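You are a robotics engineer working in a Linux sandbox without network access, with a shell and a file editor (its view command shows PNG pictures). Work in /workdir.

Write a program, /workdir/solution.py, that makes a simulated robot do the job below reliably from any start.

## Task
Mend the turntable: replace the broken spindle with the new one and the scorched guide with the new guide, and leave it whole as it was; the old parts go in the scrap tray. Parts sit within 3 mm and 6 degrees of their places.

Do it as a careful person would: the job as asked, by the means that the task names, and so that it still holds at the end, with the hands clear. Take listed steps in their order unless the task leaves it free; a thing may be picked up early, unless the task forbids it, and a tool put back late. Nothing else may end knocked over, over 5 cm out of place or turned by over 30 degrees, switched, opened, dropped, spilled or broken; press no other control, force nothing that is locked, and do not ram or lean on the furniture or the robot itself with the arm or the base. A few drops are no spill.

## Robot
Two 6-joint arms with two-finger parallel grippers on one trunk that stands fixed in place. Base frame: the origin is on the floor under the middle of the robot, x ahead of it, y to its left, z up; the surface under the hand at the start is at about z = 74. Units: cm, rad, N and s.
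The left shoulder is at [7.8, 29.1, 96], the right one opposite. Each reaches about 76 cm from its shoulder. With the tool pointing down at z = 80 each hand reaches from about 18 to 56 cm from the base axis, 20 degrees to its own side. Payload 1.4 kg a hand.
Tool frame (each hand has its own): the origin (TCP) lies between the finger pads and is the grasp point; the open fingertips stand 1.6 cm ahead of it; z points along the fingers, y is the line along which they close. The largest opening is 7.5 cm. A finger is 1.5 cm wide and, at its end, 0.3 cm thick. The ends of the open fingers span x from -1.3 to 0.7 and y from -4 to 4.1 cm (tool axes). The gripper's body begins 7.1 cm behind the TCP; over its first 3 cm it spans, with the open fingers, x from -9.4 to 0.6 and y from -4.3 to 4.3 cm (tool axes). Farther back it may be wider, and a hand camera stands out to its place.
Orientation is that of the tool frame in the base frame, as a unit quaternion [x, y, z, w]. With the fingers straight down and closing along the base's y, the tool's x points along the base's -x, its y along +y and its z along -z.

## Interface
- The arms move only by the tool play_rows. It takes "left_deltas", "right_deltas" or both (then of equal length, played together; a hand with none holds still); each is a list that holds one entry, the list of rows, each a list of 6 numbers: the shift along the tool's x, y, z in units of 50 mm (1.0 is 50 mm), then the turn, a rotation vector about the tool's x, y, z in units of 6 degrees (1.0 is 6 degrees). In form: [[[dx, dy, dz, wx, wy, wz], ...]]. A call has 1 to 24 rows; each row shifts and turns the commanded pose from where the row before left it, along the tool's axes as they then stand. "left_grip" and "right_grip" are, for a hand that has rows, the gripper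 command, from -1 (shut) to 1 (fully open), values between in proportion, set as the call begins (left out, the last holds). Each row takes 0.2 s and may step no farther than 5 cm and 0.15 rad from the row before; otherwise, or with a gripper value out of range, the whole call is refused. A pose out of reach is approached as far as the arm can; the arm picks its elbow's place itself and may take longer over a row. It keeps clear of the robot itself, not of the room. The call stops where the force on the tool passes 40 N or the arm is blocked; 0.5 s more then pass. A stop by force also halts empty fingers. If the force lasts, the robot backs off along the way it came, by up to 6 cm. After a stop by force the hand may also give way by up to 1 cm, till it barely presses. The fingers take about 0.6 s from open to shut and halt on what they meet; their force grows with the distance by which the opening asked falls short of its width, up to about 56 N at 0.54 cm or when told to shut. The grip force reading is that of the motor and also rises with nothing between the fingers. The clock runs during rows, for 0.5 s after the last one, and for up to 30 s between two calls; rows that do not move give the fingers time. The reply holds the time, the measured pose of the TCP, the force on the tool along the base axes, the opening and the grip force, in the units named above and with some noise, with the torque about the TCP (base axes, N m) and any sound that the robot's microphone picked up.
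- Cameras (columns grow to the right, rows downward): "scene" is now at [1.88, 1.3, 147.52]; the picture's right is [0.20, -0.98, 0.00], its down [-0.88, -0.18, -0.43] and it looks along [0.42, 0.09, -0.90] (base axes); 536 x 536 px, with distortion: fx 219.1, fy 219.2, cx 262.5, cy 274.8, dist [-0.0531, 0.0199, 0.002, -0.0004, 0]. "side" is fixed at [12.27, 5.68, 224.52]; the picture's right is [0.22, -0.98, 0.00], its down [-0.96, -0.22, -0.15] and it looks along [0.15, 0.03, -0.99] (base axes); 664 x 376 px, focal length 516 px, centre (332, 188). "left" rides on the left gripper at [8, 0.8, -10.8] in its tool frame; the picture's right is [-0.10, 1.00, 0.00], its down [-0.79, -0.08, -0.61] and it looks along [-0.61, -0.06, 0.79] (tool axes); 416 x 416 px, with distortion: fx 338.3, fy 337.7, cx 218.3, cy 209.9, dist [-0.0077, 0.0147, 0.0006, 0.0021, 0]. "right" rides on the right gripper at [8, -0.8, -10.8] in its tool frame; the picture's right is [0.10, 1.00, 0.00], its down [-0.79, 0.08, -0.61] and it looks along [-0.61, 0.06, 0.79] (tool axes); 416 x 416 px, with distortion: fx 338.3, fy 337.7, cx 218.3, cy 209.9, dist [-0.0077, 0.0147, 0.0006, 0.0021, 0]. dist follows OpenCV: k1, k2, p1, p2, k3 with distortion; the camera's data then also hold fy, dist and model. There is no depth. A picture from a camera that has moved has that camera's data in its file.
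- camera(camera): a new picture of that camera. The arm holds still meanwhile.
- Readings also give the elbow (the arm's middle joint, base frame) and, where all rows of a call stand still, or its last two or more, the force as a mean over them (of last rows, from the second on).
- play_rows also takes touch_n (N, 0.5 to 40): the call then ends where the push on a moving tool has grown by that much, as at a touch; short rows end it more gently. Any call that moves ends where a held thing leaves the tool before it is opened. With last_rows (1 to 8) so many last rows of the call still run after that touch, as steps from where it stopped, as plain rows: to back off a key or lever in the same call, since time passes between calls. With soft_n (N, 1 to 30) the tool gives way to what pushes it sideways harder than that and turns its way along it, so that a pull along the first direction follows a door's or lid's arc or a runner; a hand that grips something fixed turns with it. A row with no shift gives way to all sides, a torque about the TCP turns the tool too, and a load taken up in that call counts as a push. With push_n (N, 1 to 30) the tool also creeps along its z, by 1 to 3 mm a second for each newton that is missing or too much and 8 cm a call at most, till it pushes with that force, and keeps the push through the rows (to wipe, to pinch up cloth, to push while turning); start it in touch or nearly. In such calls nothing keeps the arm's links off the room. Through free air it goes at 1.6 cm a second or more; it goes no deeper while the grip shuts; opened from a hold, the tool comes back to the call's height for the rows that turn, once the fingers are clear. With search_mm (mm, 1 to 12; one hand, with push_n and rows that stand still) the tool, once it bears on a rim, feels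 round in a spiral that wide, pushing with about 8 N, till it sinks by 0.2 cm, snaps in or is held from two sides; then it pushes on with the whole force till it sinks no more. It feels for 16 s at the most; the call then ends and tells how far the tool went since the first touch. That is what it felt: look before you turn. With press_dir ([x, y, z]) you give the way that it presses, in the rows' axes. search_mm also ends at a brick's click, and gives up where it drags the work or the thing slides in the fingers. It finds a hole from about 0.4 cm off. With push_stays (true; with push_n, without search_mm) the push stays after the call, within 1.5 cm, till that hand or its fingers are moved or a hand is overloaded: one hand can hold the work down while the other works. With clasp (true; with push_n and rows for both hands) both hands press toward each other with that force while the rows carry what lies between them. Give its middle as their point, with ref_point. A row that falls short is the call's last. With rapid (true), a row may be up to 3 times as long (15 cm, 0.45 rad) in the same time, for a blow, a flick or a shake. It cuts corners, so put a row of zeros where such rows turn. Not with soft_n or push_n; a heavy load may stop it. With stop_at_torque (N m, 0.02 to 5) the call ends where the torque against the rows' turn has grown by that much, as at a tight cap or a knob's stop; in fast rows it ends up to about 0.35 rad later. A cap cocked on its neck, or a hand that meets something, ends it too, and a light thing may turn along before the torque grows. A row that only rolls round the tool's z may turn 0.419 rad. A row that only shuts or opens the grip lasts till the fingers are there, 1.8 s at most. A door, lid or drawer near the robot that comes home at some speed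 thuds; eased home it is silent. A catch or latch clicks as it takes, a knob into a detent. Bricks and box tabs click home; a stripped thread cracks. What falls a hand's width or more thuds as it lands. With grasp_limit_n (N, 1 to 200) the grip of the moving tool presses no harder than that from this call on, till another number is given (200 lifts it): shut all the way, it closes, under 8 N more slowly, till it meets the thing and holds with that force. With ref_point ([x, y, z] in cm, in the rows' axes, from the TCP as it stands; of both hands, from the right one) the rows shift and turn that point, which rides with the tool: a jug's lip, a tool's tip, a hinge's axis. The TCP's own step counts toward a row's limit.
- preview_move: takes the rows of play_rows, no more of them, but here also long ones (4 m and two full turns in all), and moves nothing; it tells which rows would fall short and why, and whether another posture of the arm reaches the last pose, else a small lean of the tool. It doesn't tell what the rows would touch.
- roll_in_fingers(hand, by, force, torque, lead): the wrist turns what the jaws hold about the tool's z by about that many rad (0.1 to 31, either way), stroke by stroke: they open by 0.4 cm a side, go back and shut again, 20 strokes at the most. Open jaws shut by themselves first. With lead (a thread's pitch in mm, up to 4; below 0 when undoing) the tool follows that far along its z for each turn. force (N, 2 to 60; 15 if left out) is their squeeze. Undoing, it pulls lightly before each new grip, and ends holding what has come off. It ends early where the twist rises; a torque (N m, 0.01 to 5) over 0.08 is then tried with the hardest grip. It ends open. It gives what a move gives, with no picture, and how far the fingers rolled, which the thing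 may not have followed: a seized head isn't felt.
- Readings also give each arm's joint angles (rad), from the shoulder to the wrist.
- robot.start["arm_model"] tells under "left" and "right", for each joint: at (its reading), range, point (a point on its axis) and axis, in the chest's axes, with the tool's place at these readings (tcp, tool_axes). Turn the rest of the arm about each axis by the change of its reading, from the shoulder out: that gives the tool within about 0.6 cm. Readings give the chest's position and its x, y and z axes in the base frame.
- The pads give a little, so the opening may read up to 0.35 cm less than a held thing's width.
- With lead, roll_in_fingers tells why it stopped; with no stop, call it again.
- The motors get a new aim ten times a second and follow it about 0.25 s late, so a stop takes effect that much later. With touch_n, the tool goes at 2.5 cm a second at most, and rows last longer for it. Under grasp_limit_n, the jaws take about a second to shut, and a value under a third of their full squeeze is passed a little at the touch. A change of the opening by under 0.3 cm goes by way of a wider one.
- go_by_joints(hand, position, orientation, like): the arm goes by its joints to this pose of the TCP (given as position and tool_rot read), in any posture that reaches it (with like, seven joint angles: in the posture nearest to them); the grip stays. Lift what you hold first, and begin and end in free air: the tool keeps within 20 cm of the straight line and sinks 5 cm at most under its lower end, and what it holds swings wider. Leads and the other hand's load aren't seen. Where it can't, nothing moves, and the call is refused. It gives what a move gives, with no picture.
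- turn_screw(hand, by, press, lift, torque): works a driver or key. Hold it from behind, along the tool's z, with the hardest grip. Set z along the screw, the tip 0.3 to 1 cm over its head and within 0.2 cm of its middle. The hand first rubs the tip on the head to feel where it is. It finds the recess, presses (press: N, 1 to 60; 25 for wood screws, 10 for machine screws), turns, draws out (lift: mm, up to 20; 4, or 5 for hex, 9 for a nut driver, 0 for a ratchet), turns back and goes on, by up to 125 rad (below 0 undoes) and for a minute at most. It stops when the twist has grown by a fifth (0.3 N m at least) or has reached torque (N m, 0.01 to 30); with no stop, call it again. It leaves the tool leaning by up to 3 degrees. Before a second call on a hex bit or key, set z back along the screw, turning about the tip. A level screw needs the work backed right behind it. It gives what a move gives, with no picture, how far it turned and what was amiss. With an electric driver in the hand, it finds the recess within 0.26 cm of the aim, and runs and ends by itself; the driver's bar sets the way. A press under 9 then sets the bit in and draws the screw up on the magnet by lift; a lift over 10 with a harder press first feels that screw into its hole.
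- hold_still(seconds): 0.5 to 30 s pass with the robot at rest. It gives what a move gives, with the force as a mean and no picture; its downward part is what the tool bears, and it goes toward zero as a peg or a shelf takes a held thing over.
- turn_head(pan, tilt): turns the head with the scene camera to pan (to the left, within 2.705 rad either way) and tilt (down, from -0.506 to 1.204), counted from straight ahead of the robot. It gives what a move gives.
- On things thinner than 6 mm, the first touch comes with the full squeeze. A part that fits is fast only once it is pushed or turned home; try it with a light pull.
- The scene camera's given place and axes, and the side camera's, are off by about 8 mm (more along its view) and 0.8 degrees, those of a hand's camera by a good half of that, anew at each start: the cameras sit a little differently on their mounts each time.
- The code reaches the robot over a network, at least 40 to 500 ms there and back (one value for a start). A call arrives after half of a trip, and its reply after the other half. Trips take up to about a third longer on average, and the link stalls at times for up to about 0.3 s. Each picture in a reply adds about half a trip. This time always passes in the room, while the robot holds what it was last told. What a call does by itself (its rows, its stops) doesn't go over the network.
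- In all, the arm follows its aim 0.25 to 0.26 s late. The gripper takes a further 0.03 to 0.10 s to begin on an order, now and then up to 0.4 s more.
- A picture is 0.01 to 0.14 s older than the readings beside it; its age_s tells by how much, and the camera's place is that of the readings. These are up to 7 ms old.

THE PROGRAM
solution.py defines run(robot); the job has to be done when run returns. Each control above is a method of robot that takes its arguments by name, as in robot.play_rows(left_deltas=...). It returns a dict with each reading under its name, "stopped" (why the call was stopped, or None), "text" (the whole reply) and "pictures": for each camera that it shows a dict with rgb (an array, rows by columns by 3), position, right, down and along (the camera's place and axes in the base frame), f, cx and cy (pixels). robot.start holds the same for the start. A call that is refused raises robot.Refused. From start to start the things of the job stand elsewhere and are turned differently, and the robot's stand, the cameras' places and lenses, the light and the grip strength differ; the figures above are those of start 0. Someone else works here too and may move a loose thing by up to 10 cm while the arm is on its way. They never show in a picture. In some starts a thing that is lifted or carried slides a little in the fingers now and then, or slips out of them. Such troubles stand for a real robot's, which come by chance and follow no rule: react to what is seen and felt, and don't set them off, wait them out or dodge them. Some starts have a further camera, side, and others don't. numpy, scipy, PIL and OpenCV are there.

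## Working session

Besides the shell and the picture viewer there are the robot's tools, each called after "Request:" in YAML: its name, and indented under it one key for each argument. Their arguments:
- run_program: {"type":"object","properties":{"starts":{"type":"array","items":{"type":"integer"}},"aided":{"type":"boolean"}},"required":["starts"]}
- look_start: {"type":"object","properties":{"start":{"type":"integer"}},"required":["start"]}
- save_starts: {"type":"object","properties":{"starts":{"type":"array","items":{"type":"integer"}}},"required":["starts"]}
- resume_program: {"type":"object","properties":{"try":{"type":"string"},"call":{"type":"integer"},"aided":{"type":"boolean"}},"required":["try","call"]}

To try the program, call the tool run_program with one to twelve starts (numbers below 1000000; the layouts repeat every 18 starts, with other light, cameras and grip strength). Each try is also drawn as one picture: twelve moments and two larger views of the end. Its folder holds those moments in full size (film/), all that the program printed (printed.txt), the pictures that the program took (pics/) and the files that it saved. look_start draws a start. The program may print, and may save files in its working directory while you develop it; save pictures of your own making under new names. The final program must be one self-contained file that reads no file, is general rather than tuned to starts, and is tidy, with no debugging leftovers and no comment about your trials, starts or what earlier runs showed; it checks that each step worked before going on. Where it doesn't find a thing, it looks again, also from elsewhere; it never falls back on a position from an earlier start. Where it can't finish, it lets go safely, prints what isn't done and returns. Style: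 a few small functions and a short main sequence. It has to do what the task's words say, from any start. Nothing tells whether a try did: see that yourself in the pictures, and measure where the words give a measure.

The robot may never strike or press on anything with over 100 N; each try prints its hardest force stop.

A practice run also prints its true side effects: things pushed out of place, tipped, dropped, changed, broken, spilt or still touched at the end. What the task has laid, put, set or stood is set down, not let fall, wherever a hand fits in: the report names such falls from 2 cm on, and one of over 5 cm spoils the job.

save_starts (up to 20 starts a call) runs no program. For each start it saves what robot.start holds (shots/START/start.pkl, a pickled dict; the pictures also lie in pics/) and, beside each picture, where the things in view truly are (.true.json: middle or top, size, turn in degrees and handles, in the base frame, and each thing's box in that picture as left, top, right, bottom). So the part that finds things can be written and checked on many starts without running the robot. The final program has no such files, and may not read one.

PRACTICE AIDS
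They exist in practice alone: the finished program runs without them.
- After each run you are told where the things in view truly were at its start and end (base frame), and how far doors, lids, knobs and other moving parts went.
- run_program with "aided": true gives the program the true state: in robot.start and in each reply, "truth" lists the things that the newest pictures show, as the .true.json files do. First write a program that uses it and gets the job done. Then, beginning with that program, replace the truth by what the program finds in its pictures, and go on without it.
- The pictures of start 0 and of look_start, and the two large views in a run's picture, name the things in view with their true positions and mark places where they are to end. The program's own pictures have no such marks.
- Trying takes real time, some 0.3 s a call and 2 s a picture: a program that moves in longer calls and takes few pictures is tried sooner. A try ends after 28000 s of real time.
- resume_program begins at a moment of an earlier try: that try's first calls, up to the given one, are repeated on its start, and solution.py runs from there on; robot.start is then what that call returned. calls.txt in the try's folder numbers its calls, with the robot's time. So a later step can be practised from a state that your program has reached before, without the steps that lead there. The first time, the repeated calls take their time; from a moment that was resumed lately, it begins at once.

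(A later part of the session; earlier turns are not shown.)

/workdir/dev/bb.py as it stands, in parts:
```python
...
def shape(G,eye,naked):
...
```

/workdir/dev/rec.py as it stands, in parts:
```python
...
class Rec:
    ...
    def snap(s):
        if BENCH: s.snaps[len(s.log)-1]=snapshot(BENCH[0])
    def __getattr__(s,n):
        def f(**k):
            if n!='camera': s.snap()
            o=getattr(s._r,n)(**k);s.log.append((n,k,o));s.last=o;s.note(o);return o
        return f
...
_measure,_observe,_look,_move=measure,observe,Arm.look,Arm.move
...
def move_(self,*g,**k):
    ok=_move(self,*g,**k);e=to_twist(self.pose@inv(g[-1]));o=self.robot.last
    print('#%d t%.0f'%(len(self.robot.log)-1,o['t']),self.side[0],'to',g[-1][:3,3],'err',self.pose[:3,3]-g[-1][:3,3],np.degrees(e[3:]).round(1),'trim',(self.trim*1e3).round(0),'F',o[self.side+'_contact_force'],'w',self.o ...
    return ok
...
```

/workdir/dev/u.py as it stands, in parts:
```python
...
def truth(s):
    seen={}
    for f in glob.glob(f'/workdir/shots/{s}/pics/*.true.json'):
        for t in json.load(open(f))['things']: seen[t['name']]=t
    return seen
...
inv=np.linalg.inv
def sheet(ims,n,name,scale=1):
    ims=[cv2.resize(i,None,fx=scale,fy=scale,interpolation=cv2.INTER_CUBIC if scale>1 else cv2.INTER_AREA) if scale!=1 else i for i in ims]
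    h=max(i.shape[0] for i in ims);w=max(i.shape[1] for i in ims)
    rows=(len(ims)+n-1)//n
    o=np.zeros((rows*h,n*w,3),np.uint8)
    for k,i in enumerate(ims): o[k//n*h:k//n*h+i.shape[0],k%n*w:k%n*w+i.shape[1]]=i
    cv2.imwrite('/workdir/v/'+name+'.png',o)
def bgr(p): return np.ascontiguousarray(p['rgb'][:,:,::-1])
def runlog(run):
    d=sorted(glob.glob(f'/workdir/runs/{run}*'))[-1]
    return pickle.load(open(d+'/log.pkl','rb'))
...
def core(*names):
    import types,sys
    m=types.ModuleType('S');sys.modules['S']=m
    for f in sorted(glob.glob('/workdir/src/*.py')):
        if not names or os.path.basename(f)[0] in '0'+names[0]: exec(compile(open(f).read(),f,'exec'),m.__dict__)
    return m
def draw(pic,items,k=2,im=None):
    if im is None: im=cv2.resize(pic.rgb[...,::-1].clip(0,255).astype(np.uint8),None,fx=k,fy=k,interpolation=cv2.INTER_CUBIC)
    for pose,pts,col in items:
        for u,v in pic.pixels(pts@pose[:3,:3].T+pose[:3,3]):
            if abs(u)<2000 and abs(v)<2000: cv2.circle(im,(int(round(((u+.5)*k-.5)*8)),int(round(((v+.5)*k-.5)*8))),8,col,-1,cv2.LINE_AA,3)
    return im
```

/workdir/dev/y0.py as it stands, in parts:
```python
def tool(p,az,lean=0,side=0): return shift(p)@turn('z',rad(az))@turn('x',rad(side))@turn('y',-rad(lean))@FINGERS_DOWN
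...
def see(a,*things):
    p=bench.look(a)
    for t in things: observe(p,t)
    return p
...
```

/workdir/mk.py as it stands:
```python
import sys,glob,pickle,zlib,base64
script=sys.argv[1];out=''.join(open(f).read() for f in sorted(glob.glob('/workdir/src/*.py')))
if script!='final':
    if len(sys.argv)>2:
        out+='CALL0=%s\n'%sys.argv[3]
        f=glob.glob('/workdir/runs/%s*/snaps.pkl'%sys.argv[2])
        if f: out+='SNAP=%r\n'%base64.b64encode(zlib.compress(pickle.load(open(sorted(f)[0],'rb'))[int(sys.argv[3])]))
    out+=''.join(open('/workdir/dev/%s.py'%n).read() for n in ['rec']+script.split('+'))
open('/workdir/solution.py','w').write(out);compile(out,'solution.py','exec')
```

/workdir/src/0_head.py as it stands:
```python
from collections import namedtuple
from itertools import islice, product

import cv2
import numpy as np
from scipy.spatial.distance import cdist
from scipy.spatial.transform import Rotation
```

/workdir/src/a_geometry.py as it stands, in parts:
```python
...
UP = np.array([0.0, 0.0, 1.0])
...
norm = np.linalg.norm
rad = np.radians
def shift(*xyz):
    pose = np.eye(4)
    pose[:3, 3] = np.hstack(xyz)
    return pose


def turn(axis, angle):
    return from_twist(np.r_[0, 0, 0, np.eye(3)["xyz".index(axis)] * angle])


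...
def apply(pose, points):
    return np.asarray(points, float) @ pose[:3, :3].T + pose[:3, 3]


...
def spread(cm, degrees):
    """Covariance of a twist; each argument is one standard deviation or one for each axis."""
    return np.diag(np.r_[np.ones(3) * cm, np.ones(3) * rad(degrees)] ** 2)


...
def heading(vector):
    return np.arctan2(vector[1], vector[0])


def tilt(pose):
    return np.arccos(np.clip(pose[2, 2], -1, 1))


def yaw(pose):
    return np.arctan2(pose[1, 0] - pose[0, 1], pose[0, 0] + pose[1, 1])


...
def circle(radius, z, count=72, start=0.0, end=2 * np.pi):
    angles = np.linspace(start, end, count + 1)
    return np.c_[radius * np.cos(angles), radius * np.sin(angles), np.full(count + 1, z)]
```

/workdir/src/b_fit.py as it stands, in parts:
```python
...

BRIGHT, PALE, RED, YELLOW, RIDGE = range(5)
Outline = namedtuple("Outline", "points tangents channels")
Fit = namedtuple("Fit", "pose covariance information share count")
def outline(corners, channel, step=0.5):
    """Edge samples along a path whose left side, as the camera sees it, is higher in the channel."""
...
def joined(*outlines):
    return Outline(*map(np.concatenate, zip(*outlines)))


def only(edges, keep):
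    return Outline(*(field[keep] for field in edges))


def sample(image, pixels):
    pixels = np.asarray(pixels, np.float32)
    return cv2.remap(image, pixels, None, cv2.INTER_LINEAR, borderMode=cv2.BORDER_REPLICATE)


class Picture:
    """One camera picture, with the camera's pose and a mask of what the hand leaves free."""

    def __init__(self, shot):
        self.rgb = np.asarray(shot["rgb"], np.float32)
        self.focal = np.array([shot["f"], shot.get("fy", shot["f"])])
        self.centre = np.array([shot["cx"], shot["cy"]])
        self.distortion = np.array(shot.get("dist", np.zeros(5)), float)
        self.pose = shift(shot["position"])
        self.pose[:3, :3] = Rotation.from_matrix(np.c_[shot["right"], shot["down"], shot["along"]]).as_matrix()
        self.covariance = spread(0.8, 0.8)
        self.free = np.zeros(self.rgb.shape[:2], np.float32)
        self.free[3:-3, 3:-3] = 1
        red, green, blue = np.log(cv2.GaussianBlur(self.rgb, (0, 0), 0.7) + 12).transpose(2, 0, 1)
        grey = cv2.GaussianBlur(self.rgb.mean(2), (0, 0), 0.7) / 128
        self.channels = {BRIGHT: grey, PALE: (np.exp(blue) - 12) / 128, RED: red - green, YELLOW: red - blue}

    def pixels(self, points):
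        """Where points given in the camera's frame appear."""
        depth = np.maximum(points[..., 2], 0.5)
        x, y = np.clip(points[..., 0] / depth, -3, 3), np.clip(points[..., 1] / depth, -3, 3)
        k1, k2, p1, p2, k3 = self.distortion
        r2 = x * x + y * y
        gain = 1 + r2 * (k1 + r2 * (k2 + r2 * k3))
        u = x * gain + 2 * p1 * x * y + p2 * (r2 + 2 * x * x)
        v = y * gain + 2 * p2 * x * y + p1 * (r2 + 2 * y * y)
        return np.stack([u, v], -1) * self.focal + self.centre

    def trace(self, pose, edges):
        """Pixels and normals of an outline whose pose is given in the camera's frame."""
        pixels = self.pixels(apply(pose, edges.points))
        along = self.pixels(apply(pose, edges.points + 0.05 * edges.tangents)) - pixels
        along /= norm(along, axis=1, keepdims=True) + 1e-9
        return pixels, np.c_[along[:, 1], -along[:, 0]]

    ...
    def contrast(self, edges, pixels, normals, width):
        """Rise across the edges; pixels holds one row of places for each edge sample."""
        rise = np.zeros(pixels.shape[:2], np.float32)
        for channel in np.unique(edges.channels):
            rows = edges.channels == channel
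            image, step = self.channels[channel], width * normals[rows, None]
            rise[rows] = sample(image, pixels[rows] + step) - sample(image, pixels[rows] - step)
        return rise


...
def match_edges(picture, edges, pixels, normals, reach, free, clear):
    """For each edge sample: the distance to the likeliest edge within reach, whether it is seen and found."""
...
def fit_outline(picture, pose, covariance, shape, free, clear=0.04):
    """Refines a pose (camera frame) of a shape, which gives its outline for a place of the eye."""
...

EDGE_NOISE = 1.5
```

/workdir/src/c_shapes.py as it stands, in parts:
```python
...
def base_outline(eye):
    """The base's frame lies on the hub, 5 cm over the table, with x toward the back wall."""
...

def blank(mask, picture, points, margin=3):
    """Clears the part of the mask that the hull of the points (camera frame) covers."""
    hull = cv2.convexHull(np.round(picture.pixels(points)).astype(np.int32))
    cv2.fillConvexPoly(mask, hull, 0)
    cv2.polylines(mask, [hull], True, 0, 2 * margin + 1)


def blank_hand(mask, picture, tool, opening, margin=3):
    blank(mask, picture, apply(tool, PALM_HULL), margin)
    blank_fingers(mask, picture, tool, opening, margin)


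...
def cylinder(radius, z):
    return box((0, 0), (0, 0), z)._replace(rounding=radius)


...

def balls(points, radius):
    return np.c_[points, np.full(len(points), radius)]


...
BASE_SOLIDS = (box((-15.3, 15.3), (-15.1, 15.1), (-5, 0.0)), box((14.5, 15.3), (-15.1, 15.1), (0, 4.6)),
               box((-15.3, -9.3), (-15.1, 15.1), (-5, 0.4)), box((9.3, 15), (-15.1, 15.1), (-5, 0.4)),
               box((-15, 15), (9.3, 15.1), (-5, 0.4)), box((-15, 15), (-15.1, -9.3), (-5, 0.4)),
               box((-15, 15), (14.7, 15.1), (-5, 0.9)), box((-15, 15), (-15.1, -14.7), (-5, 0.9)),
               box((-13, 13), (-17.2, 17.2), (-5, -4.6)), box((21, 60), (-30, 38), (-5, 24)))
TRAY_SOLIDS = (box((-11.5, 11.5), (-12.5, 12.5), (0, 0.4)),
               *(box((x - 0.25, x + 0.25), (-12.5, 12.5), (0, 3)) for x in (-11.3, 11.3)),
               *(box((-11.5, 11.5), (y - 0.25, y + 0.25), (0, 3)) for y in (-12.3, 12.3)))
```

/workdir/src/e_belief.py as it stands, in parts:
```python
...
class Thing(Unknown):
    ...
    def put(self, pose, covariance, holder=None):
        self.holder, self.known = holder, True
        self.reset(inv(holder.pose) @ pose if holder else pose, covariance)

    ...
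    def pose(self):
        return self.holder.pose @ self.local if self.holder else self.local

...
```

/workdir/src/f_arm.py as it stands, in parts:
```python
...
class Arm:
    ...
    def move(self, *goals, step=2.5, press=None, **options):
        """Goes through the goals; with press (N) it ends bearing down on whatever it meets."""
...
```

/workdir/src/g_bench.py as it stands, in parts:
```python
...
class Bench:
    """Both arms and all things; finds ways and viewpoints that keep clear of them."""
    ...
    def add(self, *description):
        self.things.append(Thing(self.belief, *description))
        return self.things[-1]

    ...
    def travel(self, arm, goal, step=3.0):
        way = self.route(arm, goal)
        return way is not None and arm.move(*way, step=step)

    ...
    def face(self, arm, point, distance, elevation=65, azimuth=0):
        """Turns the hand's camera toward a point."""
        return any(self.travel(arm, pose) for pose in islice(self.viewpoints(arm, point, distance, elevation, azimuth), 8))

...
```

View /workdir/v/a.png

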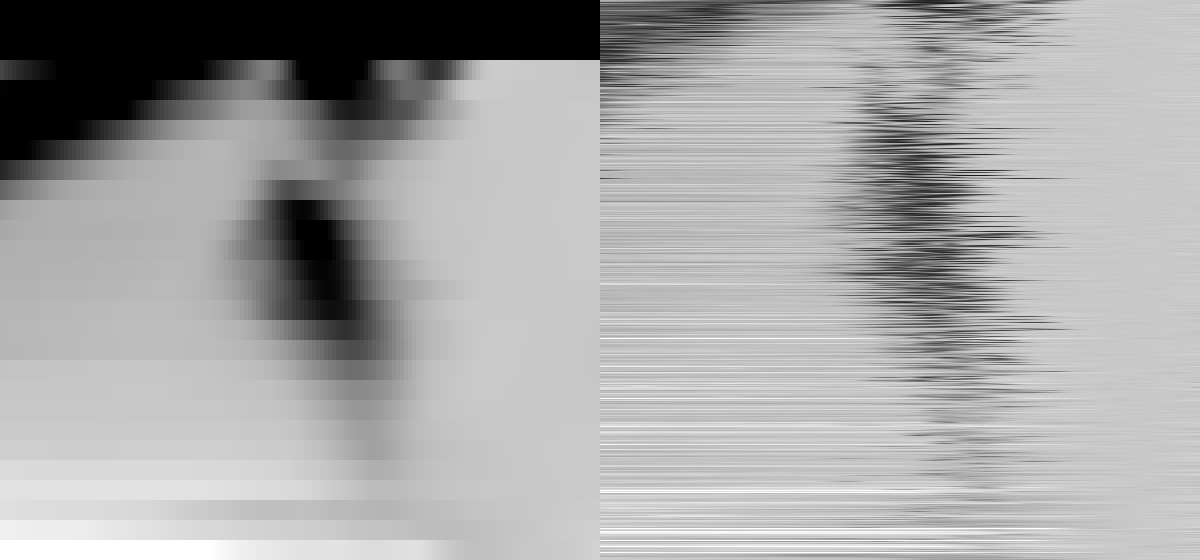

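```bash
cd /workdir/dev; cat > sp0.py <<'E'
from u import *
S=core('abc')
L=runlog('018');ims=[]
for i in (21,23,25,28,31):
    o=L[i][2];sh=list(o['pictures'].values())[0];p=S.Picture(sh);c=p.pixels(S.apply(inv(o['cam']),[25,-9.6,75.8]))
    ims.append(cv2.resize(cv2.getRectSubPix(bgr(sh),(140,140),tuple(map(float,c))),None,fx=2.5,fy=2.5,interpolation=cv2.INTER_CUBIC))
L=runlog('019')
for i,c in ((146,(230,135)),(148,(235,130)),(153,(268,205))):
    sh=list(L[i][2]['pictures'].values())[0];ims.append(cv2.resize(cv2.getRectSubPix(bgr(sh),(100,100),c),None,fx=3.5,fy=3.5,interpolation=cv2.INTER_CUBIC))
sheet(ims,4,'a')
E
python sp0.py
```

```text
(no output)
```

View /workdir/v/a.png

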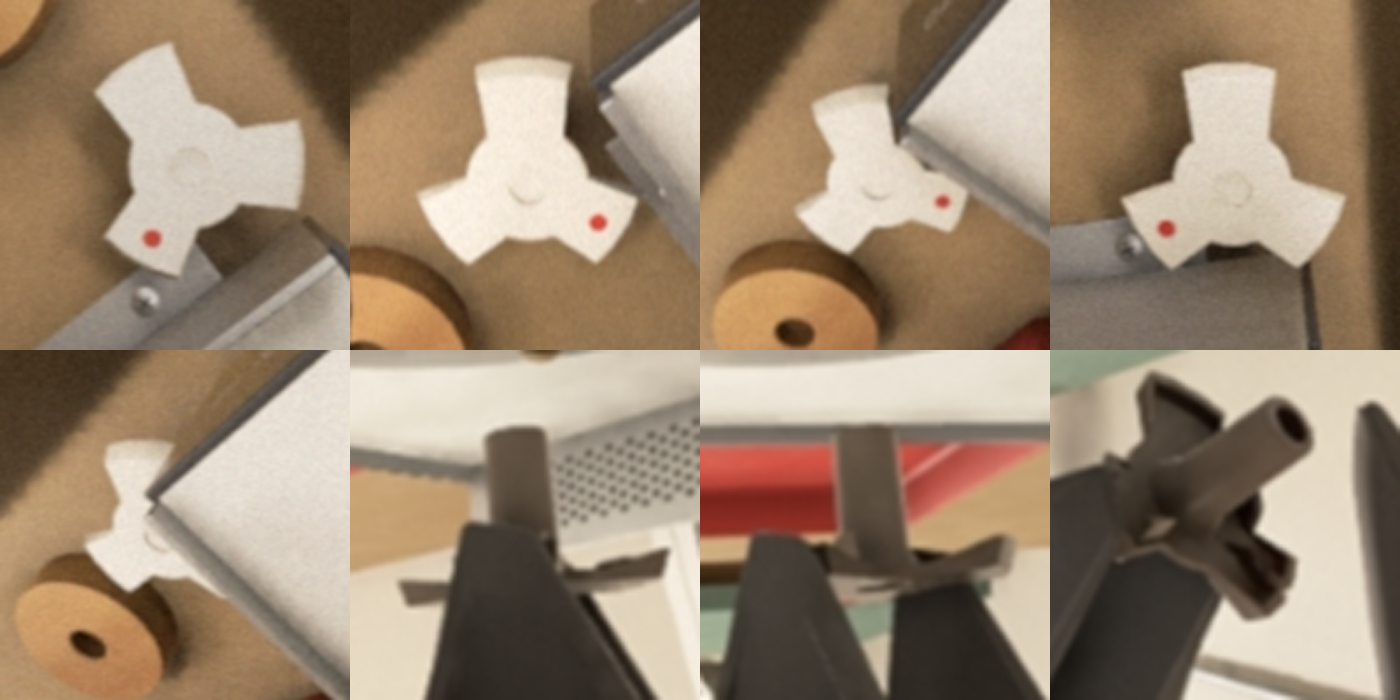

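```bash
cd /workdir; python - <<'E'
import re
def sub(f,a,b):
    s=open(f).read();assert a in s,(f,a);open(f,'w').write(s.replace(a,b,1))
sub('src/b_fit.py','YELLOW, RIDGE = range','YELLOW, ANY = range')
sub('src/b_fit.py','''        red, green, blue = np.log(cv2.GaussianBlur(self.rgb, (0, 0), 0.7) + 12).transpose(2, 0, 1)
        grey = cv2.GaussianBlur(self.rgb.mean(2), (0, 0), 0.7) / 128
        self.channels = {BRIGHT: grey, PALE: (np.exp(blue) - 12) / 128, RED: red - green, YELLOW: red - blue}
''','''        smooth = cv2.GaussianBlur(self.rgb, (0, 0), 0.7) / 128
        red, green, blue = cv2.split(smooth)
        self.channels = {BRIGHT: smooth.mean(2), PALE: blue, RED: np.log((red + 0.1) / (green + 0.1)), DARK: -red,
                         ANY: 0.6 * smooth}
''')
sub('src/b_fit.py','RED, YELLOW, ANY','RED, DARK, ANY')
sub('src/b_fit.py','''rise[rows] = sample(image, pixels[rows] + step) - sample(image, pixels[rows] - step)''','''rise[rows] = strength(sample(image, pixels[rows] + step) - sample(image, pixels[rows] - step))''')
sub('src/b_fit.py','''class Picture:''','''def strength(difference):
    """A difference of colours counts whichever way it goes."""
    return norm(difference, axis=2) if difference.ndim == 3 else difference


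def silhouette(eye, pieces, channel, step, hiding=()):
    """The outline of convex pieces as seen from the eye, but for what other pieces hide or touch."""
    ahead = -eye / norm(eye)
    right = np.cross(ahead, np.eye(3)[np.abs(ahead).argmin()])
    axes = np.array([right, np.cross(ahead, right)]).T / norm(right)

    def flat(points):
        return (points - eye) @ axes / np.maximum((points - eye) @ ahead, 0.5)[:, None]

    scale = 190 / np.abs(flat(np.concatenate([*pieces, *hiding]))).max()
    filled, outlines = np.zeros((400, 400), np.uint8), []
    for piece in [*pieces, *hiding]:
        corners = np.round(16 * (200 + scale * flat(piece))).astype(np.int32)
        hull = cv2.convexHull(corners, clockwise=True, returnPoints=False)[:, 0]
        cv2.fillConvexPoly(filled, corners[hull], 1, shift=4)
        outlines.append(outline(piece[np.r_[hull, hull[0]]], channel, step))
    edges = joined(*outlines[:len(pieces)])
    along = flat(edges.points + 0.01 * edges.tangents) - flat(edges.points)
    outward = np.c_[-along[:, 1], along[:, 0]] / (norm(along, axis=1, keepdims=True) + 1e-12)
    columns, rows = np.round(200 + scale * flat(edges.points) + 3 * outward).astype(int).T
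    return only(edges, filled[rows, columns] == 0)


class Picture:''')
sub('src/c_shapes.py','''def blank(mask''','''def prism(points, depth):
    return np.r_[points, points - depth * UP]


def three(piece):
    return [apply(turn("z", rad(angle)), piece) for angle in (0, 120, 240)]


def spindle_pieces(G):
    ro, ha, rw, rh, sk, pl, rs, ls, dr = G
    lobe = np.r_[prism(circle(ro, 0, 4, -ha, ha), sk), prism(np.array([[1, rw, 0], [1, -rw, 0]]), pl)]
    return [prism(circle(rh, 0, 30), pl), prism(circle(rs, 0, 16), ls), *three(lobe)]


SG = np.array([2.8, 0.38, 0.8, 1.4, 0.55, 0.3, 0.55, 2.75, 1.9])


def new_spindle_outline(eye, channel=PALE, G=SG):
    edges = silhouette(eye, spindle_pieces(G), channel, 0.2)
    dot = outline(circle(0.2, 0, 10) + [G[8], 0, 0], RED)
    return joined(edges, dot) if eye[2] > 0.3 * norm(eye) else edges


GG = np.array([7.2, 7.5, 0.4, 0.8, 0.7, 8.3, 0.6])


def guide_pieces(G):
    ri, ro, top, h, rw, wo, ww = G
    band = [prism(np.r_[circle(ri, top, 2, a, a + rad(12)), circle(ro, top, 2, a, a + rad(12))], h) for a in rad(np.arange(0, 360, 12))]
    return band, three(apply(turn("y", np.pi / 2), prism(circle(rw, wo, 16), ww)))


def new_guide_outline(eye, channel=PALE, G=GG):
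    band, wheels = guide_pieces(G)
    return joined(silhouette(eye, band, channel, 0.8, wheels), silhouette(eye, wheels, DARK, 0.2, band))


def old_guide_outline(eye, channel=ANY, G=GG):
    band, wheels = guide_pieces(G)
    return joined(silhouette(eye, band, ANY, 0.8, wheels), silhouette(eye, wheels, ANY, 0.2, band))


def platter_outline(eye):
    """The glass shows a dark line along those parts of its rim that are seen about from above."""
    edges = outline(circle(12.19, 0, 180), DARK)
    rays = eye - edges.points
    slant = np.arctan2(-(rays * edges.points).sum(1) / 12.19, rays[:, 2])
    return only(edges, (slant > rad(-23)) & (slant < rad(32)))


def blank(mask''')
sub('src/c_shapes.py','''def balls(points''','''def corners(solid):
    ways = circle(1, 0, 24, 0.1, 0.1 + 2 * np.pi)
    return prism(solid.middle + np.sign(ways + UP) * solid.half + solid.rounding * ways, 2 * solid.half[2])


def balls(points''')
sub('dev/rec.py',"            if n!='camera': s.snap()\n","")
sub('dev/rec.py',"    ok=_move(self,*g,**k)","    self.robot.snap();ok=_move(self,*g,**k)")
E
cat > dev/y5.py <<'E'
def main(r):
    r.camera(camera='scene')
    LAY={6:(43,-2),10:(48,13),5:(33,-2)}
    b=Bench(r);b.left.move(shift(-3,-3,5)@b.left.pose,tool((30,42,97),20));b.right.move(shift(-3,-3,3)@b.right.pose,tool((30,-45,97),0));r.camera(camera='scene')
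    global bench,L,R
    bench=b;L,R=b.left,b.right
    hub=np.r_[r.truth['glass platter']['centre'][:2],79]
    def cov(eye):
        e=base_outline(eye);e=only(e,norm(e.points,axis=1)>10);p=platter_outline(eye-[0,0,3.25]);return joined(e,p._replace(points=p.points+[0,0,3.25]))
    base=bench.add('base',cov,BASE_SOLIDS+(cylinder(12.3,(0,3.3)),));base.put(shift(hub),spread(.01,.01))
    tray=bench.add('tray',None,TRAY_SOLIDS);tray.put(shift(hub[0]+6.5,hub[1]-32,74),spread(.01,.01))
    for d,el,az in [(40,60,0),(34,55,-45),(30,75,30)]: bench.face(L,hub,d,el,az);see(L,base)
    bench.face(L,hub+[0,31,-4],36,60);see(L)
    g=np.array(r.truth['new guide']['centre'])
    for d,el,az in [(26,75,0),(24,45,-45),(24,40,45),(22,30,0),(22,65,80)]: bench.face(L,g,d,el,az);see(L)
    bench.travel(L,tool((30,42,97),20))
    for d,el,az in [(40,60,0),(34,55,45),(30,75,-30)]: bench.face(R,hub,d,el,az);see(R,base)
    bench.face(R,hub+[-12,-28,-4],30,60);see(R)
    g=np.array(r.truth['new spindle']['centre']);s=bench.add('s',None,(cylinder(3.2,(-2,2.5)),));s.put(shift(g),spread(.1,.1))
    for d,el,az in [(20,80,0),(20,45,-60),(20,40,0),(20,30,45),(20,30,90),(20,55,-110),(20,55,110),(22,25,-30)]: bench.face(R,g,d,el,az);see(R)
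E
python mk.py y0+y5
```

```text
(no output)
```

Request:
run_program:
  starts: [6,10]
  aided: true

```text
start 6: the program ran to its end; ended at 132 s after 50 calls; force stops 0; side effects: none; picture: runs/022_start6/film.png
truly, at the start (base frame, cm): new guide middle [44.3, 31.7, 74.7], turned -80.0 degrees; glass platter middle [43.0, -2.0, 81.1], turned -90.0 degrees; new spindle middle [24.8, -23.4, 75.4], turned 97.0 degrees; scrap top [49.5, -34.0, 74.4], turned -90.0 degrees; drilled block middle [31.5, -27.0, 74.8], turned -90.0 degrees; first new guide wheel middle [45.7, 23.8, 74.7], turned to 0.0 degrees (shut 0.0, open 360.0); scrap tray middle [49.5, -34.0, 75.5], turned -90.0 degrees
truly, at the end (base frame, cm): new guide middle [44.3, 31.7, 74.7], turned -80.0 degrees; glass platter middle [43.0, -2.0, 81.1], turned -90.0 degrees; new spindle middle [24.8, -23.4, 75.4], turned 97.0 degrees; scorched guide middle [43.0, -2.0, 79.2], turned -40.0 degrees; scrap top [49.5, -34.0, 74.4], turned -90.0 degrees; drilled block middle [31.5, -27.0, 74.8], turned -90.0 degrees; third new guide wheel middle [36.7, 34.4, 74.7], turned to -0.0 degrees (shut 0.0, open 360.0); scrap tray middle [49.5, -34.0, 75.5], turned -90.0 degrees; third scorched guide wheel middle [35.5, -4.7, 79.2], turned to -0.0 degrees (shut 0.0, open 360.0); second new guide wheel middle [50.4, 36.9, 74.7], turned to -0.0 degrees (shut 0.0, open 360.0); first new guide wheel middle [45.7, 23.8, 74.7], turned to 0.0 degrees (shut 0.0, open 360.0)
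truly, parts that move: first new guide wheel turns from 0 (shut) to 360 (open) degrees: 0 at the start, 0 to 0 on the way, 0 at the end; third new guide wheel turns from 0 (shut) to 360 (open) degrees: -0 at the start, -0 to -0 on the way, -0 at the end; second new guide wheel turns from 0 (shut) to 360 (open) degrees: -0 at the start, -0 to -0 on the way, -0 at the end; third scorched guide wheel turns from 0 (shut) to 360 (open) degrees: -0 at the start, -0 to -0 on the way, -0 at the end
1. -1. -1. -1. -1.] F [2.2, 0.1, -0.9] w 7.5   
#21 t52 l to [44.85 30.34 83.77] err [-0.05  0.06  0.08] [ 0.1 -0.1 -0.4] trim [-1. -0. -1. -1. -1. -2.] F [-3.3, -0.7, -1.2] w 7.5   
#23 t57 l to [30. 42. 97.] err [0.01 0.04 0.03] [0.2 0.4 0.3] trim [-1. -1.  0. -2.  1. -1.] F [-1.3, -0.7, -0.9] w 7.5   
#24 t62 r to [ 30.48 -10.5  101.37] err [0.13 0.1  0.09] [ 0.4 -0.1  0.2] trim [ 0. -1.  2.  0. -0.  1.] F [1.7, 1.0, 0.9] w 7.5   
   pic 25 r base OK 0.94/203 chi 5 [43. -2. 79.] yaw -0.0 tilt 0.0 sd [0.02 0.02 0.06] 
#26 t66 r to [ 40.9  -11.48  97.68] err [-0.32  0.12  0.06] [ 0.1  0.3 -0.1] trim [ 0.  0.  1. -0.  0. -0.] F [-0.6, -0.1, -0.1] w 7.5   
   pic 27 r base OK 0.91/164 chi 5 [43. -2. 79.] yaw -0.0 tilt 0.0 sd [0.01 0.02 0.04] 
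#28 t73 r to [40.8  -0.23 91.36] err [ 0.01 -0.04 -0.24] [0.  0.5 0.1] trim [ 0. -1.  2. -1.  2.  0.] F [3.0, 2.9, 1.2] w 7.5   
   pic 29 r base OK 0.75/36 chi 2 [43. -2. 79.] yaw -0.0 tilt 0.0 sd [0.04 0.02 0.05] 
#30 t78 r to [ 27.55 -28.27  87.08] err [ 0.01  0.02 -0.09] [-0.   0.2  0.3] trim [ 0. -2.  2. -1.  1.  1.] F [2.9, 1.7, 0.2] w 7.5   
#32 t82 r to [ 25.98 -22.16  82.62] err [-0.02 -0.12 -0.  ] [ 0.1  0.  -0.1] trim [ 1. -1.  1. -1.  1.  2.] F [-1.6, -1.0, 0.5] w 7.5   
#34 t88 r to [ 24.98 -21.56  82.59] err [-0.06 -0.04  0.07] [-0.1  0.2  0.1] trim [ 1. -1.  2. -2.  1.  3.] F [0.4, -1.6, -0.1] w 7.5   
#37 t98 r to [ 24.61 -26.86  81.97] err [-0.08  0.23 -0.02] [0.2 0.1 0.1] trim [-0. -1.  1. -1.  2.  2.] F [0.9, -0.7, 0.1] w 7.5   
#39 t102 r to [ 24.37 -28.    81.21] err [-0.16  0.07 -0.01] [0.  0.3 0.1] trim [-1. -0.  0. -2.  2.  2.] F [0.0, 0.5, -0.6] w 7.5   
   pic 40 r fingers NO 0.60/109 chi 0 [ 24.22 -27.97  81.19] yaw 95.5 tilt 145.1 sd [0.01 0.01 0.02] 
#41 t104 r to [ 24.37 -28.    81.21] err [-0.06  0.05 -0.03] [-0.1 -0.1  0.1] trim [-1.  1. -1. -1.  2.  2.] F [-1.4, -0.6, 1.0] w 7.5   
   pic 42 r fingers NO 0.60/109 chi 0 [ 24.33 -27.99  81.19] yaw 94.6 tilt 145.1 sd [0.01 0.01 0.02] 
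#44 t116 r to [ 25.14 -21.58  82.59] err [ 0.05 -0.14 -0.05] [-0.   0.2 -0.4] trim [ 1. -0. -1. -0.  2.  2.] F [0.8, 0.4, -1.3] w 7.5   
#47 t127 r to [ 25.73 -27.33  85.87] err [-0.01 -0.    0.01] [-0.3  0.3 -0.1] trim [-0. -2.  1. -1.  1.  2.] F [-0.4, -0.5, -0.7] w 7.5   
   pic 48 r fingers NO 0.59/108 chi 0 [ 25.66 -27.33  85.87] yaw 119.5 tilt 170.1 sd [0.01 0.01 0.02] 
#49 t132 r to [ 23.98 -30.19  81.7 ] err [0.15 0.07 0.12] [-0.1 -0.   0.5] trim [-1. -2.  3. -3.  1.  1.] F [-1.4, 0.5, -0.4] w 7.5

start 10: the program ran to its end; ended at 115 s after 50 calls; force stops 0; side effects: none; picture: runs/022_start10/film.png
truly, at the start (base frame, cm): new guide middle [46.1, 42.0, 74.7], turned -66.0 degrees; glass platter middle [48.0, 13.0, 81.1], turned -90.0 degrees; new spindle middle [31.5, -14.1, 75.2], turned -95.0 degrees; scrap top [54.5, -19.0, 74.4], turned -90.0 degrees; drilled block middle [36.2, -15.4, 74.8], turned -92.0 degrees; first new guide wheel middle [49.4, 34.7, 74.7], turned to 0.0 degrees (shut 0.0, open 360.0); scrap tray middle [54.5, -19.0, 75.5], turned -90.0 degrees
truly, at the end (base frame, cm): new guide middle [46.1, 42.0, 74.7], turned -66.0 degrees; glass platter middle [48.0, 13.0, 81.1], turned -90.0 degrees; new spindle middle [31.5, -14.1, 75.2], turned -95.0 degrees; scorched guide middle [48.0, 13.0, 79.2], turned -40.0 degrees; scrap top [54.5, -19.0, 74.4], turned -90.0 degrees; drilled block middle [36.2, -15.4, 74.8], turned -92.0 degrees; third new guide wheel middle [38.1, 42.8, 74.7], turned to -0.0 degrees (shut 0.0, open 360.0); scrap tray middle [54.5, -19.0, 75.5], turned -90.0 degrees; first new guide wheel middle [49.4, 34.7, 74.7], turned to 0.0 degrees (shut 0.0, open 360.0); second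 new guide wheel middle [50.8, 48.4, 74.7], turned to -0.0 degrees (shut 0.0, open 360.0); third scorched guide wheel middle [40.5, 10.3, 79.2], turned to -0.0 degrees (shut 0.0, open 360.0)
truly, parts that move: first new guide wheel turns from 0 (shut) to 360 (open) degrees: 0 at the start, 0 to 0 on the way, 0 at the end; third new guide wheel turns from 0 (shut) to 360 (open) degrees: -0 at the start, -0 to -0 on the way, -0 at the end; second new guide wheel turns from 0 (shut) to 360 (open) degrees: -0 at the start, -0 to -0 on the way, -0 at the end; third scorched guide wheel turns from 0 (shut) to 360 (open) degrees: -0 at the start, -0 to -0 on the way, -0 at the end
  0.2 -0. ] trim [ 1.  3. -7.  5.  1.  1.] F [-0.4, 0.2, -0.6] w 7.51   
#17 t39 l to [43.66 35.88 83.7 ] err [0.1  0.14 0.08] [-0.2  0.2 -0. ] trim [ 1.  2. -3.  3. -0.  1.] F [-0.9, 0.4, 0.3] w 7.51   
#19 t43 l to [40.31 39.47 81.42] err [-0.04 -0.12 -0.11] [-0.2  0.3  0.1] trim [ 1.  1. -3.  2. -0.  2.] F [1.5, -0.2, -0.8] w 7.51   
#21 t47 l to [47.   40.81 83.8 ] err [-0.08 -0.04  0.02] [-0.1  0.1 -0.1] trim [ 1.  1. -3.  2. -0.  2.] F [-2.5, -1.5, -1.0] w 7.51   
#23 t52 l to [30. 42. 97.] err [-0.08 -0.06 -0.11] [-0.2  0.5  0. ] trim [ 1.  0. -4.  1. -0.  1.] F [0.6, -0.4, 0.1] w 7.51   
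#24 t58 r to [ 35.74   3.21 100.99] err [-0.06  0.22  0.01] [ 0.1 -0.1  0.1] trim [-2.  0.  3. -1. -2. -1.] F [-2.0, -3.2, -1.9] w 7.51   
   pic 25 r base OK 0.77/156 chi 3 [48. 13. 79.] yaw 0.0 tilt 0.0 sd [0.03 0.03 0.08] 
#26 t60 r to [44.02  0.85 95.73] err [ 0.04 -0.14  0.2 ] [-0.1 -0.3 -0.1] trim [-0.  1.  3. -2. -3.  0.] F [3.5, 2.7, 2.5] w 7.51   
   pic 27 r base OK 0.78/123 chi 31 [48. 13. 79.] yaw 0.0 tilt 0.0 sd [0.02 0.04 0.04] 
#28 t65 r to [39.02  8.66 92.89] err [ 0.05 -0.07 -0.15] [-0.2  0.2 -0.2] trim [-1.  1.  3. -2. -3. -1.] F [1.1, 2.4, 1.2] w 7.51   
   pic 29 r base OK 0.69/95 chi 6 [48. 13. 79.] yaw 0.0 tilt 0.0 sd [0.02 0.02 0.04] 
#30 t69 r to [ 30.25 -16.93  90.99] err [-0.23  0.12 -0.05] [-0.2  0.5  0.6] trim [-1.  1.  4. -4. -2.  0.] F [0.8, 0.6, -0.2] w 7.51   
#32 t72 r to [ 32.36 -12.57  82.43] err [-0.02 -0.19  0.19] [ 0.3  0.1 -0.1] trim [-0.  3.  2. -5. -2.  2.] F [-2.6, -2.5, -1.1] w 7.51   
#34 t77 r to [ 29.97 -11.51  82.  ] err [ 0.04 -0.04 -0.11] [-0.1 -0.   0.1] trim [ 0.  2.  2. -3. -2.  2.] F [-0.3, 0.6, 0.6] w 7.51   
#37 t84 r to [ 29.12 -16.76  81.72] err [-0.04 -0.04  0.01] [ 0.   0.3 -0.2] trim [ 1.  2.  2. -4. -1.  1.] F [0.6, -0.9, 0.0] w 7.51   
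#39 t87 r to [ 29.65 -18.34  81.02] err [-0.14 -0.01 -0.07] [-0.1  0.3 -0.2] trim [ 1.  2.  1. -4. -2.  1.] F [0.5, -0.1, -0.3] w 7.51   
#41 t90 r to [ 32.02 -18.7   81.02] err [-0.06  0.21 -0.05] [-0.   0.1  0.2] trim [-1.  2.  1. -2. -2. -1.] F [-3.2, -0.1, -0.5] w 7.51   
#44 t100 r to [ 31.98 -12.3   82.4 ] err [-0.03  0.03  0.07] [0.1 0.1 0. ] trim [-1.  2.  1. -3. -2. -1.] F [-0.4, 0.1, 1.2] w 7.51   
#47 t110 r to [ 32.29 -15.79  82.4 ] err [-0.15 -0.07 -0.08] [0.1 0.3 0.2] trim [-0.  2. -0. -3. -1.  0.] F [0.2, -0.2, -0.8] w 7.51   
#49 t114 r to [ 27.53 -19.75  81.45] err [0.   0.1  0.03] [0.1 0.1 0.1] trim [-1.  2.  1. -3. -1. -1.] F [3.4, -0.5, -1.3] w 7.51
```

```bash
cd /workdir; cat > dev/ed.py <<'E'
def sub(f,a,b):
    f='/workdir/'+f;s=open(f).read();assert a in s,(f,a);open(f,'w').write(s.replace(a,b,1))
def cut(f,a,b,new=''):
    f='/workdir/'+f;s=open(f).read();i=s.index(a);j=s.index(b,i+1) if b else len(s);open(f,'w').write(s[:i]+new+s[j:])
E
cd dev; python - <<'E'
from ed import *
sub('src/b_fit.py','r2 = x * x + y * y','r2 = np.minimum(x * x + y * y, 3.5)')
sub('src/b_fit.py','''

EDGE_NOISE = 1.5
''','''

def level_grid(centre, reach, cell):
    """Points of a level square; rows run along x and columns along y."""
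    steps = np.arange(-round(reach / cell), round(reach / cell) + 1) * cell
    return centre + np.stack(np.meshgrid(steps, steps, 0, indexing="ij"), -1)[:, :, 0]


def likely_poses(picture, camera, free, shape, rests, centre, reach, count):
    """Slides the outline of each resting pose over a level plane; gives the poses that match best."""
    eye = camera[:3, 3]
    cell = max(0.15, norm(eye - centre) / picture.focal[0])
    rests = [shift(centre[:2], 0) @ rest for rest in rests]
    outlines = [shape(apply(inv(rest), eye)) for rest in rests]
    margin = int((max(norm(edges.points, axis=1).max() for edges in outlines) + 3) / cell)
    grid = level_grid(centre, reach + margin * cell, cell)
    pixels, size = picture.pixels(apply(inv(camera), grid)), len(grid) - 2 * margin
    seen = cv2.erode(sample(free, pixels), np.ones((3, 3)))

    @lru_cache(None)
    def response(channel, way):
        image = cv2.GaussianBlur(sample(picture.channels[channel], pixels), (0, 0), 0.6)
        rise = np.cos(way) * cv2.Sobel(image, -1, 0, 1) + np.sin(way) * cv2.Sobel(image, -1, 1, 0)
        return np.tanh(strength(rise) / 0.6).astype(np.float32) * seen + 0.25 * (1 - seen)

    def on_plane(points):
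        return (eye + (points - eye) * (centre[2] - eye[2]) / (points[:, 2:] - eye[2]) - centre)[:, :2] / cell

    scores = np.zeros((len(rests), size, size), np.float32)
    for score, rest, edges in zip(scores, rests, outlines):
        places = on_plane(apply(rest, edges.points))
        along = on_plane(apply(rest, edges.points + 0.05 * edges.tangents)) - places
        ways = np.round(heading(along.T) / rad(15) + 6) % 24 * rad(15)
        for (i, j), channel, way in zip(np.clip(np.round(places) + margin, 0, 2 * margin).astype(int),
                                        edges.channels, ways):
            score += response(channel, way)[i:i + size, j:j + size]
        score /= len(places)
    poses = []
    for _ in range(count):
        k, i, j = np.unravel_index(scores.argmax(), scores.shape)
        poses.append(shift(grid[i + margin, j + margin] - centre) @ rests[k])
        scores[max(k - 2, 0):k + 3, max(i - 5, 0):i + 6, max(j - 5, 0):j + 6] = -1
    return poses
''')
sub('src/b_fit.py','Outline = namedtuple','EDGE_NOISE = 1.5\nOutline = namedtuple')
sub('src/0_head.py','from itertools','from functools import lru_cache\nfrom itertools')
E
cat > sp1.py <<'E'
from u import *
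import time,sys
S=core('abc');from S import shift,turn,rad,spread,apply
what=sys.argv[1];name='new '+what
if what=='spindle':
    rests=[shift(0,0,76.75)@turn('z',rad(a)) for a in range(0,120,8)]+[shift(0,0,76)@turn('z',rad(a))@turn('y',rad(-57)) for a in range(0,360,10)];sh=S.new_spindle_outline;z=76.3
else: rests=[shift(0,0,74.7)@turn('z',rad(a)) for a in range(0,120,4)];sh=S.new_guide_outline;z=74.7
ims=[];RES=[]
for run in ('022_start6','022_start10'):
    L=runlog(run)
    for i,(n,k,o) in enumerate(L):
        if n!='camera' or k['camera']!=('right' if what=='spindle' else 'left') or i<(31 if what=='spindle' else 12): continue
        t={t['name']:t for t in o['truth']}.get(name)
        if not t: continue
        p=S.Picture(o['pictures'][k['camera']]);S.blank_hand(p.free,p,inv(o['mount']),o['opening']);t0=time.time()
        C=S.likely_poses(p,o['cam'],p.free,sh,rests,np.r_[t['centre'][:2],z]+[1,-1,0],8,4);t1=time.time()
        F=[S.fit_outline(p,inv(o['cam'])@c,spread(.3,4),sh,p.free) for c in C];f=max(F,key=lambda f:f.share)
        if what=='spindle': f=max([S.fit_outline(p,f.pose@turn('z',rad(a)),spread(.1,2),sh,p.free) for a in (0,120,240)],key=lambda f:f.share)
        P=o['cam']@f.pose;print(run[4:],i,'%.2f %d'%(f.share,f.count),P[:3,3].round(2),'yaw %.1f tilt %.1f'%(np.degrees(S.yaw(P)),np.degrees(S.tilt(P))),t['centre'],t['yaw'],'%.1fs %.1fs'%(t1-t0,time.time()-t1))
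        E=sh(inv(f.pose)[:3,3]);px,nr=p.trace(f.pose,E);d,seen,found=S.match_edges(p,E,px,nr,4,p.free,.06)
        if f.share>.5: RES.append(np.c_[np.hypot(*E.points[:,:2].T),E.points[:,2],E.channels,-d*f.pose[2,3]/338,abs((E.tangents[:,:2]*E.points[:,:2]).sum(1))/np.hypot(*E.points[:,:2].T)][found])
        kk=2.5 if what=='spindle' else 1.3;im=draw(p,[(f.pose,E.points,(255,0,0))],kk)
        ims.append(cv2.getRectSubPix(im,(260,260),tuple(map(float,p.pixels(f.pose[:3,3])*kk))) if what=='spindle' else im[:380])
R=np.concatenate(RES);key=np.c_[(R[:,0]/.35).round()*.35,(R[:,1]/.5).round()*.5,R[:,2],R[:,4]>.5]
for k in np.unique(key,axis=0):
    m=(key==k).all(1)
    if m.sum()>25: print(k,m.sum(),'out %.3f'%np.median(R[m,3]),end=' | ')
sheet(ims if what=='spindle' else ims[:6],6 if what=='spindle' else 3,'a')
E
python sp1.py spindle
```

```text
start6 31 0.68 54 [ 24.68 -23.49  76.34] yaw 98.0 tilt 10.5 [24.8, -23.4, 75.4] 97.0 0.1s 0.2s
start6 33 0.74 81 [ 24.47 -23.62  75.97] yaw 97.6 tilt 4.8 [24.8, -23.4, 75.4] 97.0 0.1s 0.2s
start6 35 0.80 93 [ 24.52 -23.98  76.38] yaw 96.3 tilt 4.5 [24.8, -23.4, 75.4] 97.0 0.1s 0.2s
start6 38 0.66 82 [ 24.39 -23.36  76.57] yaw 96.8 tilt 2.8 [24.8, -23.4, 75.4] 97.0 0.1s 0.2s
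start6 40 0.70 87 [ 24.15 -23.13  76.59] yaw 98.4 tilt 1.6 [24.8, -23.4, 75.4] 97.0 0.1s 0.2s
start6 42 0.69 85 [ 24.14 -22.81  76.47] yaw 97.7 tilt 0.5 [24.8, -23.4, 75.4] 97.0 0.1s 0.2s
start6 45 0.71 79 [ 24.5  -24.07  76.4 ] yaw 96.2 tilt 3.5 [24.8, -23.4, 75.4] 97.0 0.1s 0.2s
start6 48 0.68 80 [ 24.28 -23.37  76.44] yaw 96.8 tilt 4.7 [24.8, -23.4, 75.4] 97.0 0.1s 0.2s
start6 50 0.72 92 [ 24.31 -23.21  76.61] yaw 97.1 tilt 1.0 [24.8, -23.4, 75.4] 97.0 0.1s 0.2s
start10 31 0.77 87 [ 30.01 -14.1   75.66] yaw -108.2 tilt 61.1 [31.5, -14.1, 75.2] -95.0 0.1s 0.2s
start10 33 0.65 74 [ 29.49 -14.3   75.58] yaw -107.6 tilt 59.0 [31.5, -14.1, 75.2] -95.0 0.1s 0.2s
start10 35 0.72 91 [ 30.06 -14.63  75.63] yaw -105.9 tilt 58.8 [31.5, -14.1, 75.2] -95.0 0.1s 0.2s
start10 38 0.85 106 [ 29.83 -13.55  75.79] yaw -109.1 tilt 60.9 [31.5, -14.1, 75.2] -95.0 0.1s 0.2s
start10 40 0.83 104 [ 29.63 -13.58  75.97] yaw -108.9 tilt 60.1 [31.5, -14.1, 75.2] -95.0 0.1s 0.2s
start10 42 0.78 90 [ 29.24 -14.24  75.86] yaw -105.4 tilt 58.2 [31.5, -14.1, 75.2] -95.0 0.1s 0.3s
start10 45 0.67 83 [ 29.72 -14.61  75.88] yaw -109.5 tilt 59.7 [31.5, -14.1, 75.2] -95.0 0.1s 0.2s
start10 48 0.80 99 [ 29.35 -14.06  75.94] yaw 9.2 tilt 58.0 [31.5, -14.1, 75.2] -95.0 0.1s 0.3s
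start10 50 0.82 97 [ 29.93 -13.21  76.05] yaw -109.1 tilt 61.0 [31.5, -14.1, 75.2] -95.0 0.1s 0.2s
[ 0.7 -3.   1.   0. ] 76 out 0.067 | [ 0.7 -2.5  1.   0. ] 67 out 0.005 | [ 0.7 -2.   1.   0. ] 39 out 0.025 | [ 0.7 -1.5  1.   0. ] 37 out -0.005 | [ 1.4 -0.5  1.   0. ] 47 out -0.030 | [ 1.4 -0.5  1.   1. ] 43 out -0.012 | [1.4 0.  1.  0. ] 128 out 0.022 | [1.4 0.  1.  1. ] 69 out 0.023 | [ 1.75 -0.5   1.    1.  ] 30 out -0.007 | [1.75 0.   1.   1.  ] 50 out 0.010 | [1.75 0.   2.   0.  ] 32 out -0.016 | [1.75 0.   2.   1.  ] 64 out -0.022 | [ 2.1 -0.5  1.   1. ] 78 out 0.001 | [2.1 0.  1.  1. ] 100 out -0.000 | [2.1 0.  2.  0. ] 32 out -0.015 | [2.1 0.  2.  1. ] 32 out -0.004 | [ 2.45 -0.5   1.    1.  ] 92 out 0.006 | [2.45 0.   1.   1.  ] 100 out -0.012 | [ 2.8 -0.5  1.   0. ] 399 out -0.015 | [ 2.8 -0.5  1.   1. ] 48 out 0.007 | [2.8 0.  1.  0. ] 297 out -0.041 | [2.8 0.  1.  1. ] 42 out -0.046 | 
```

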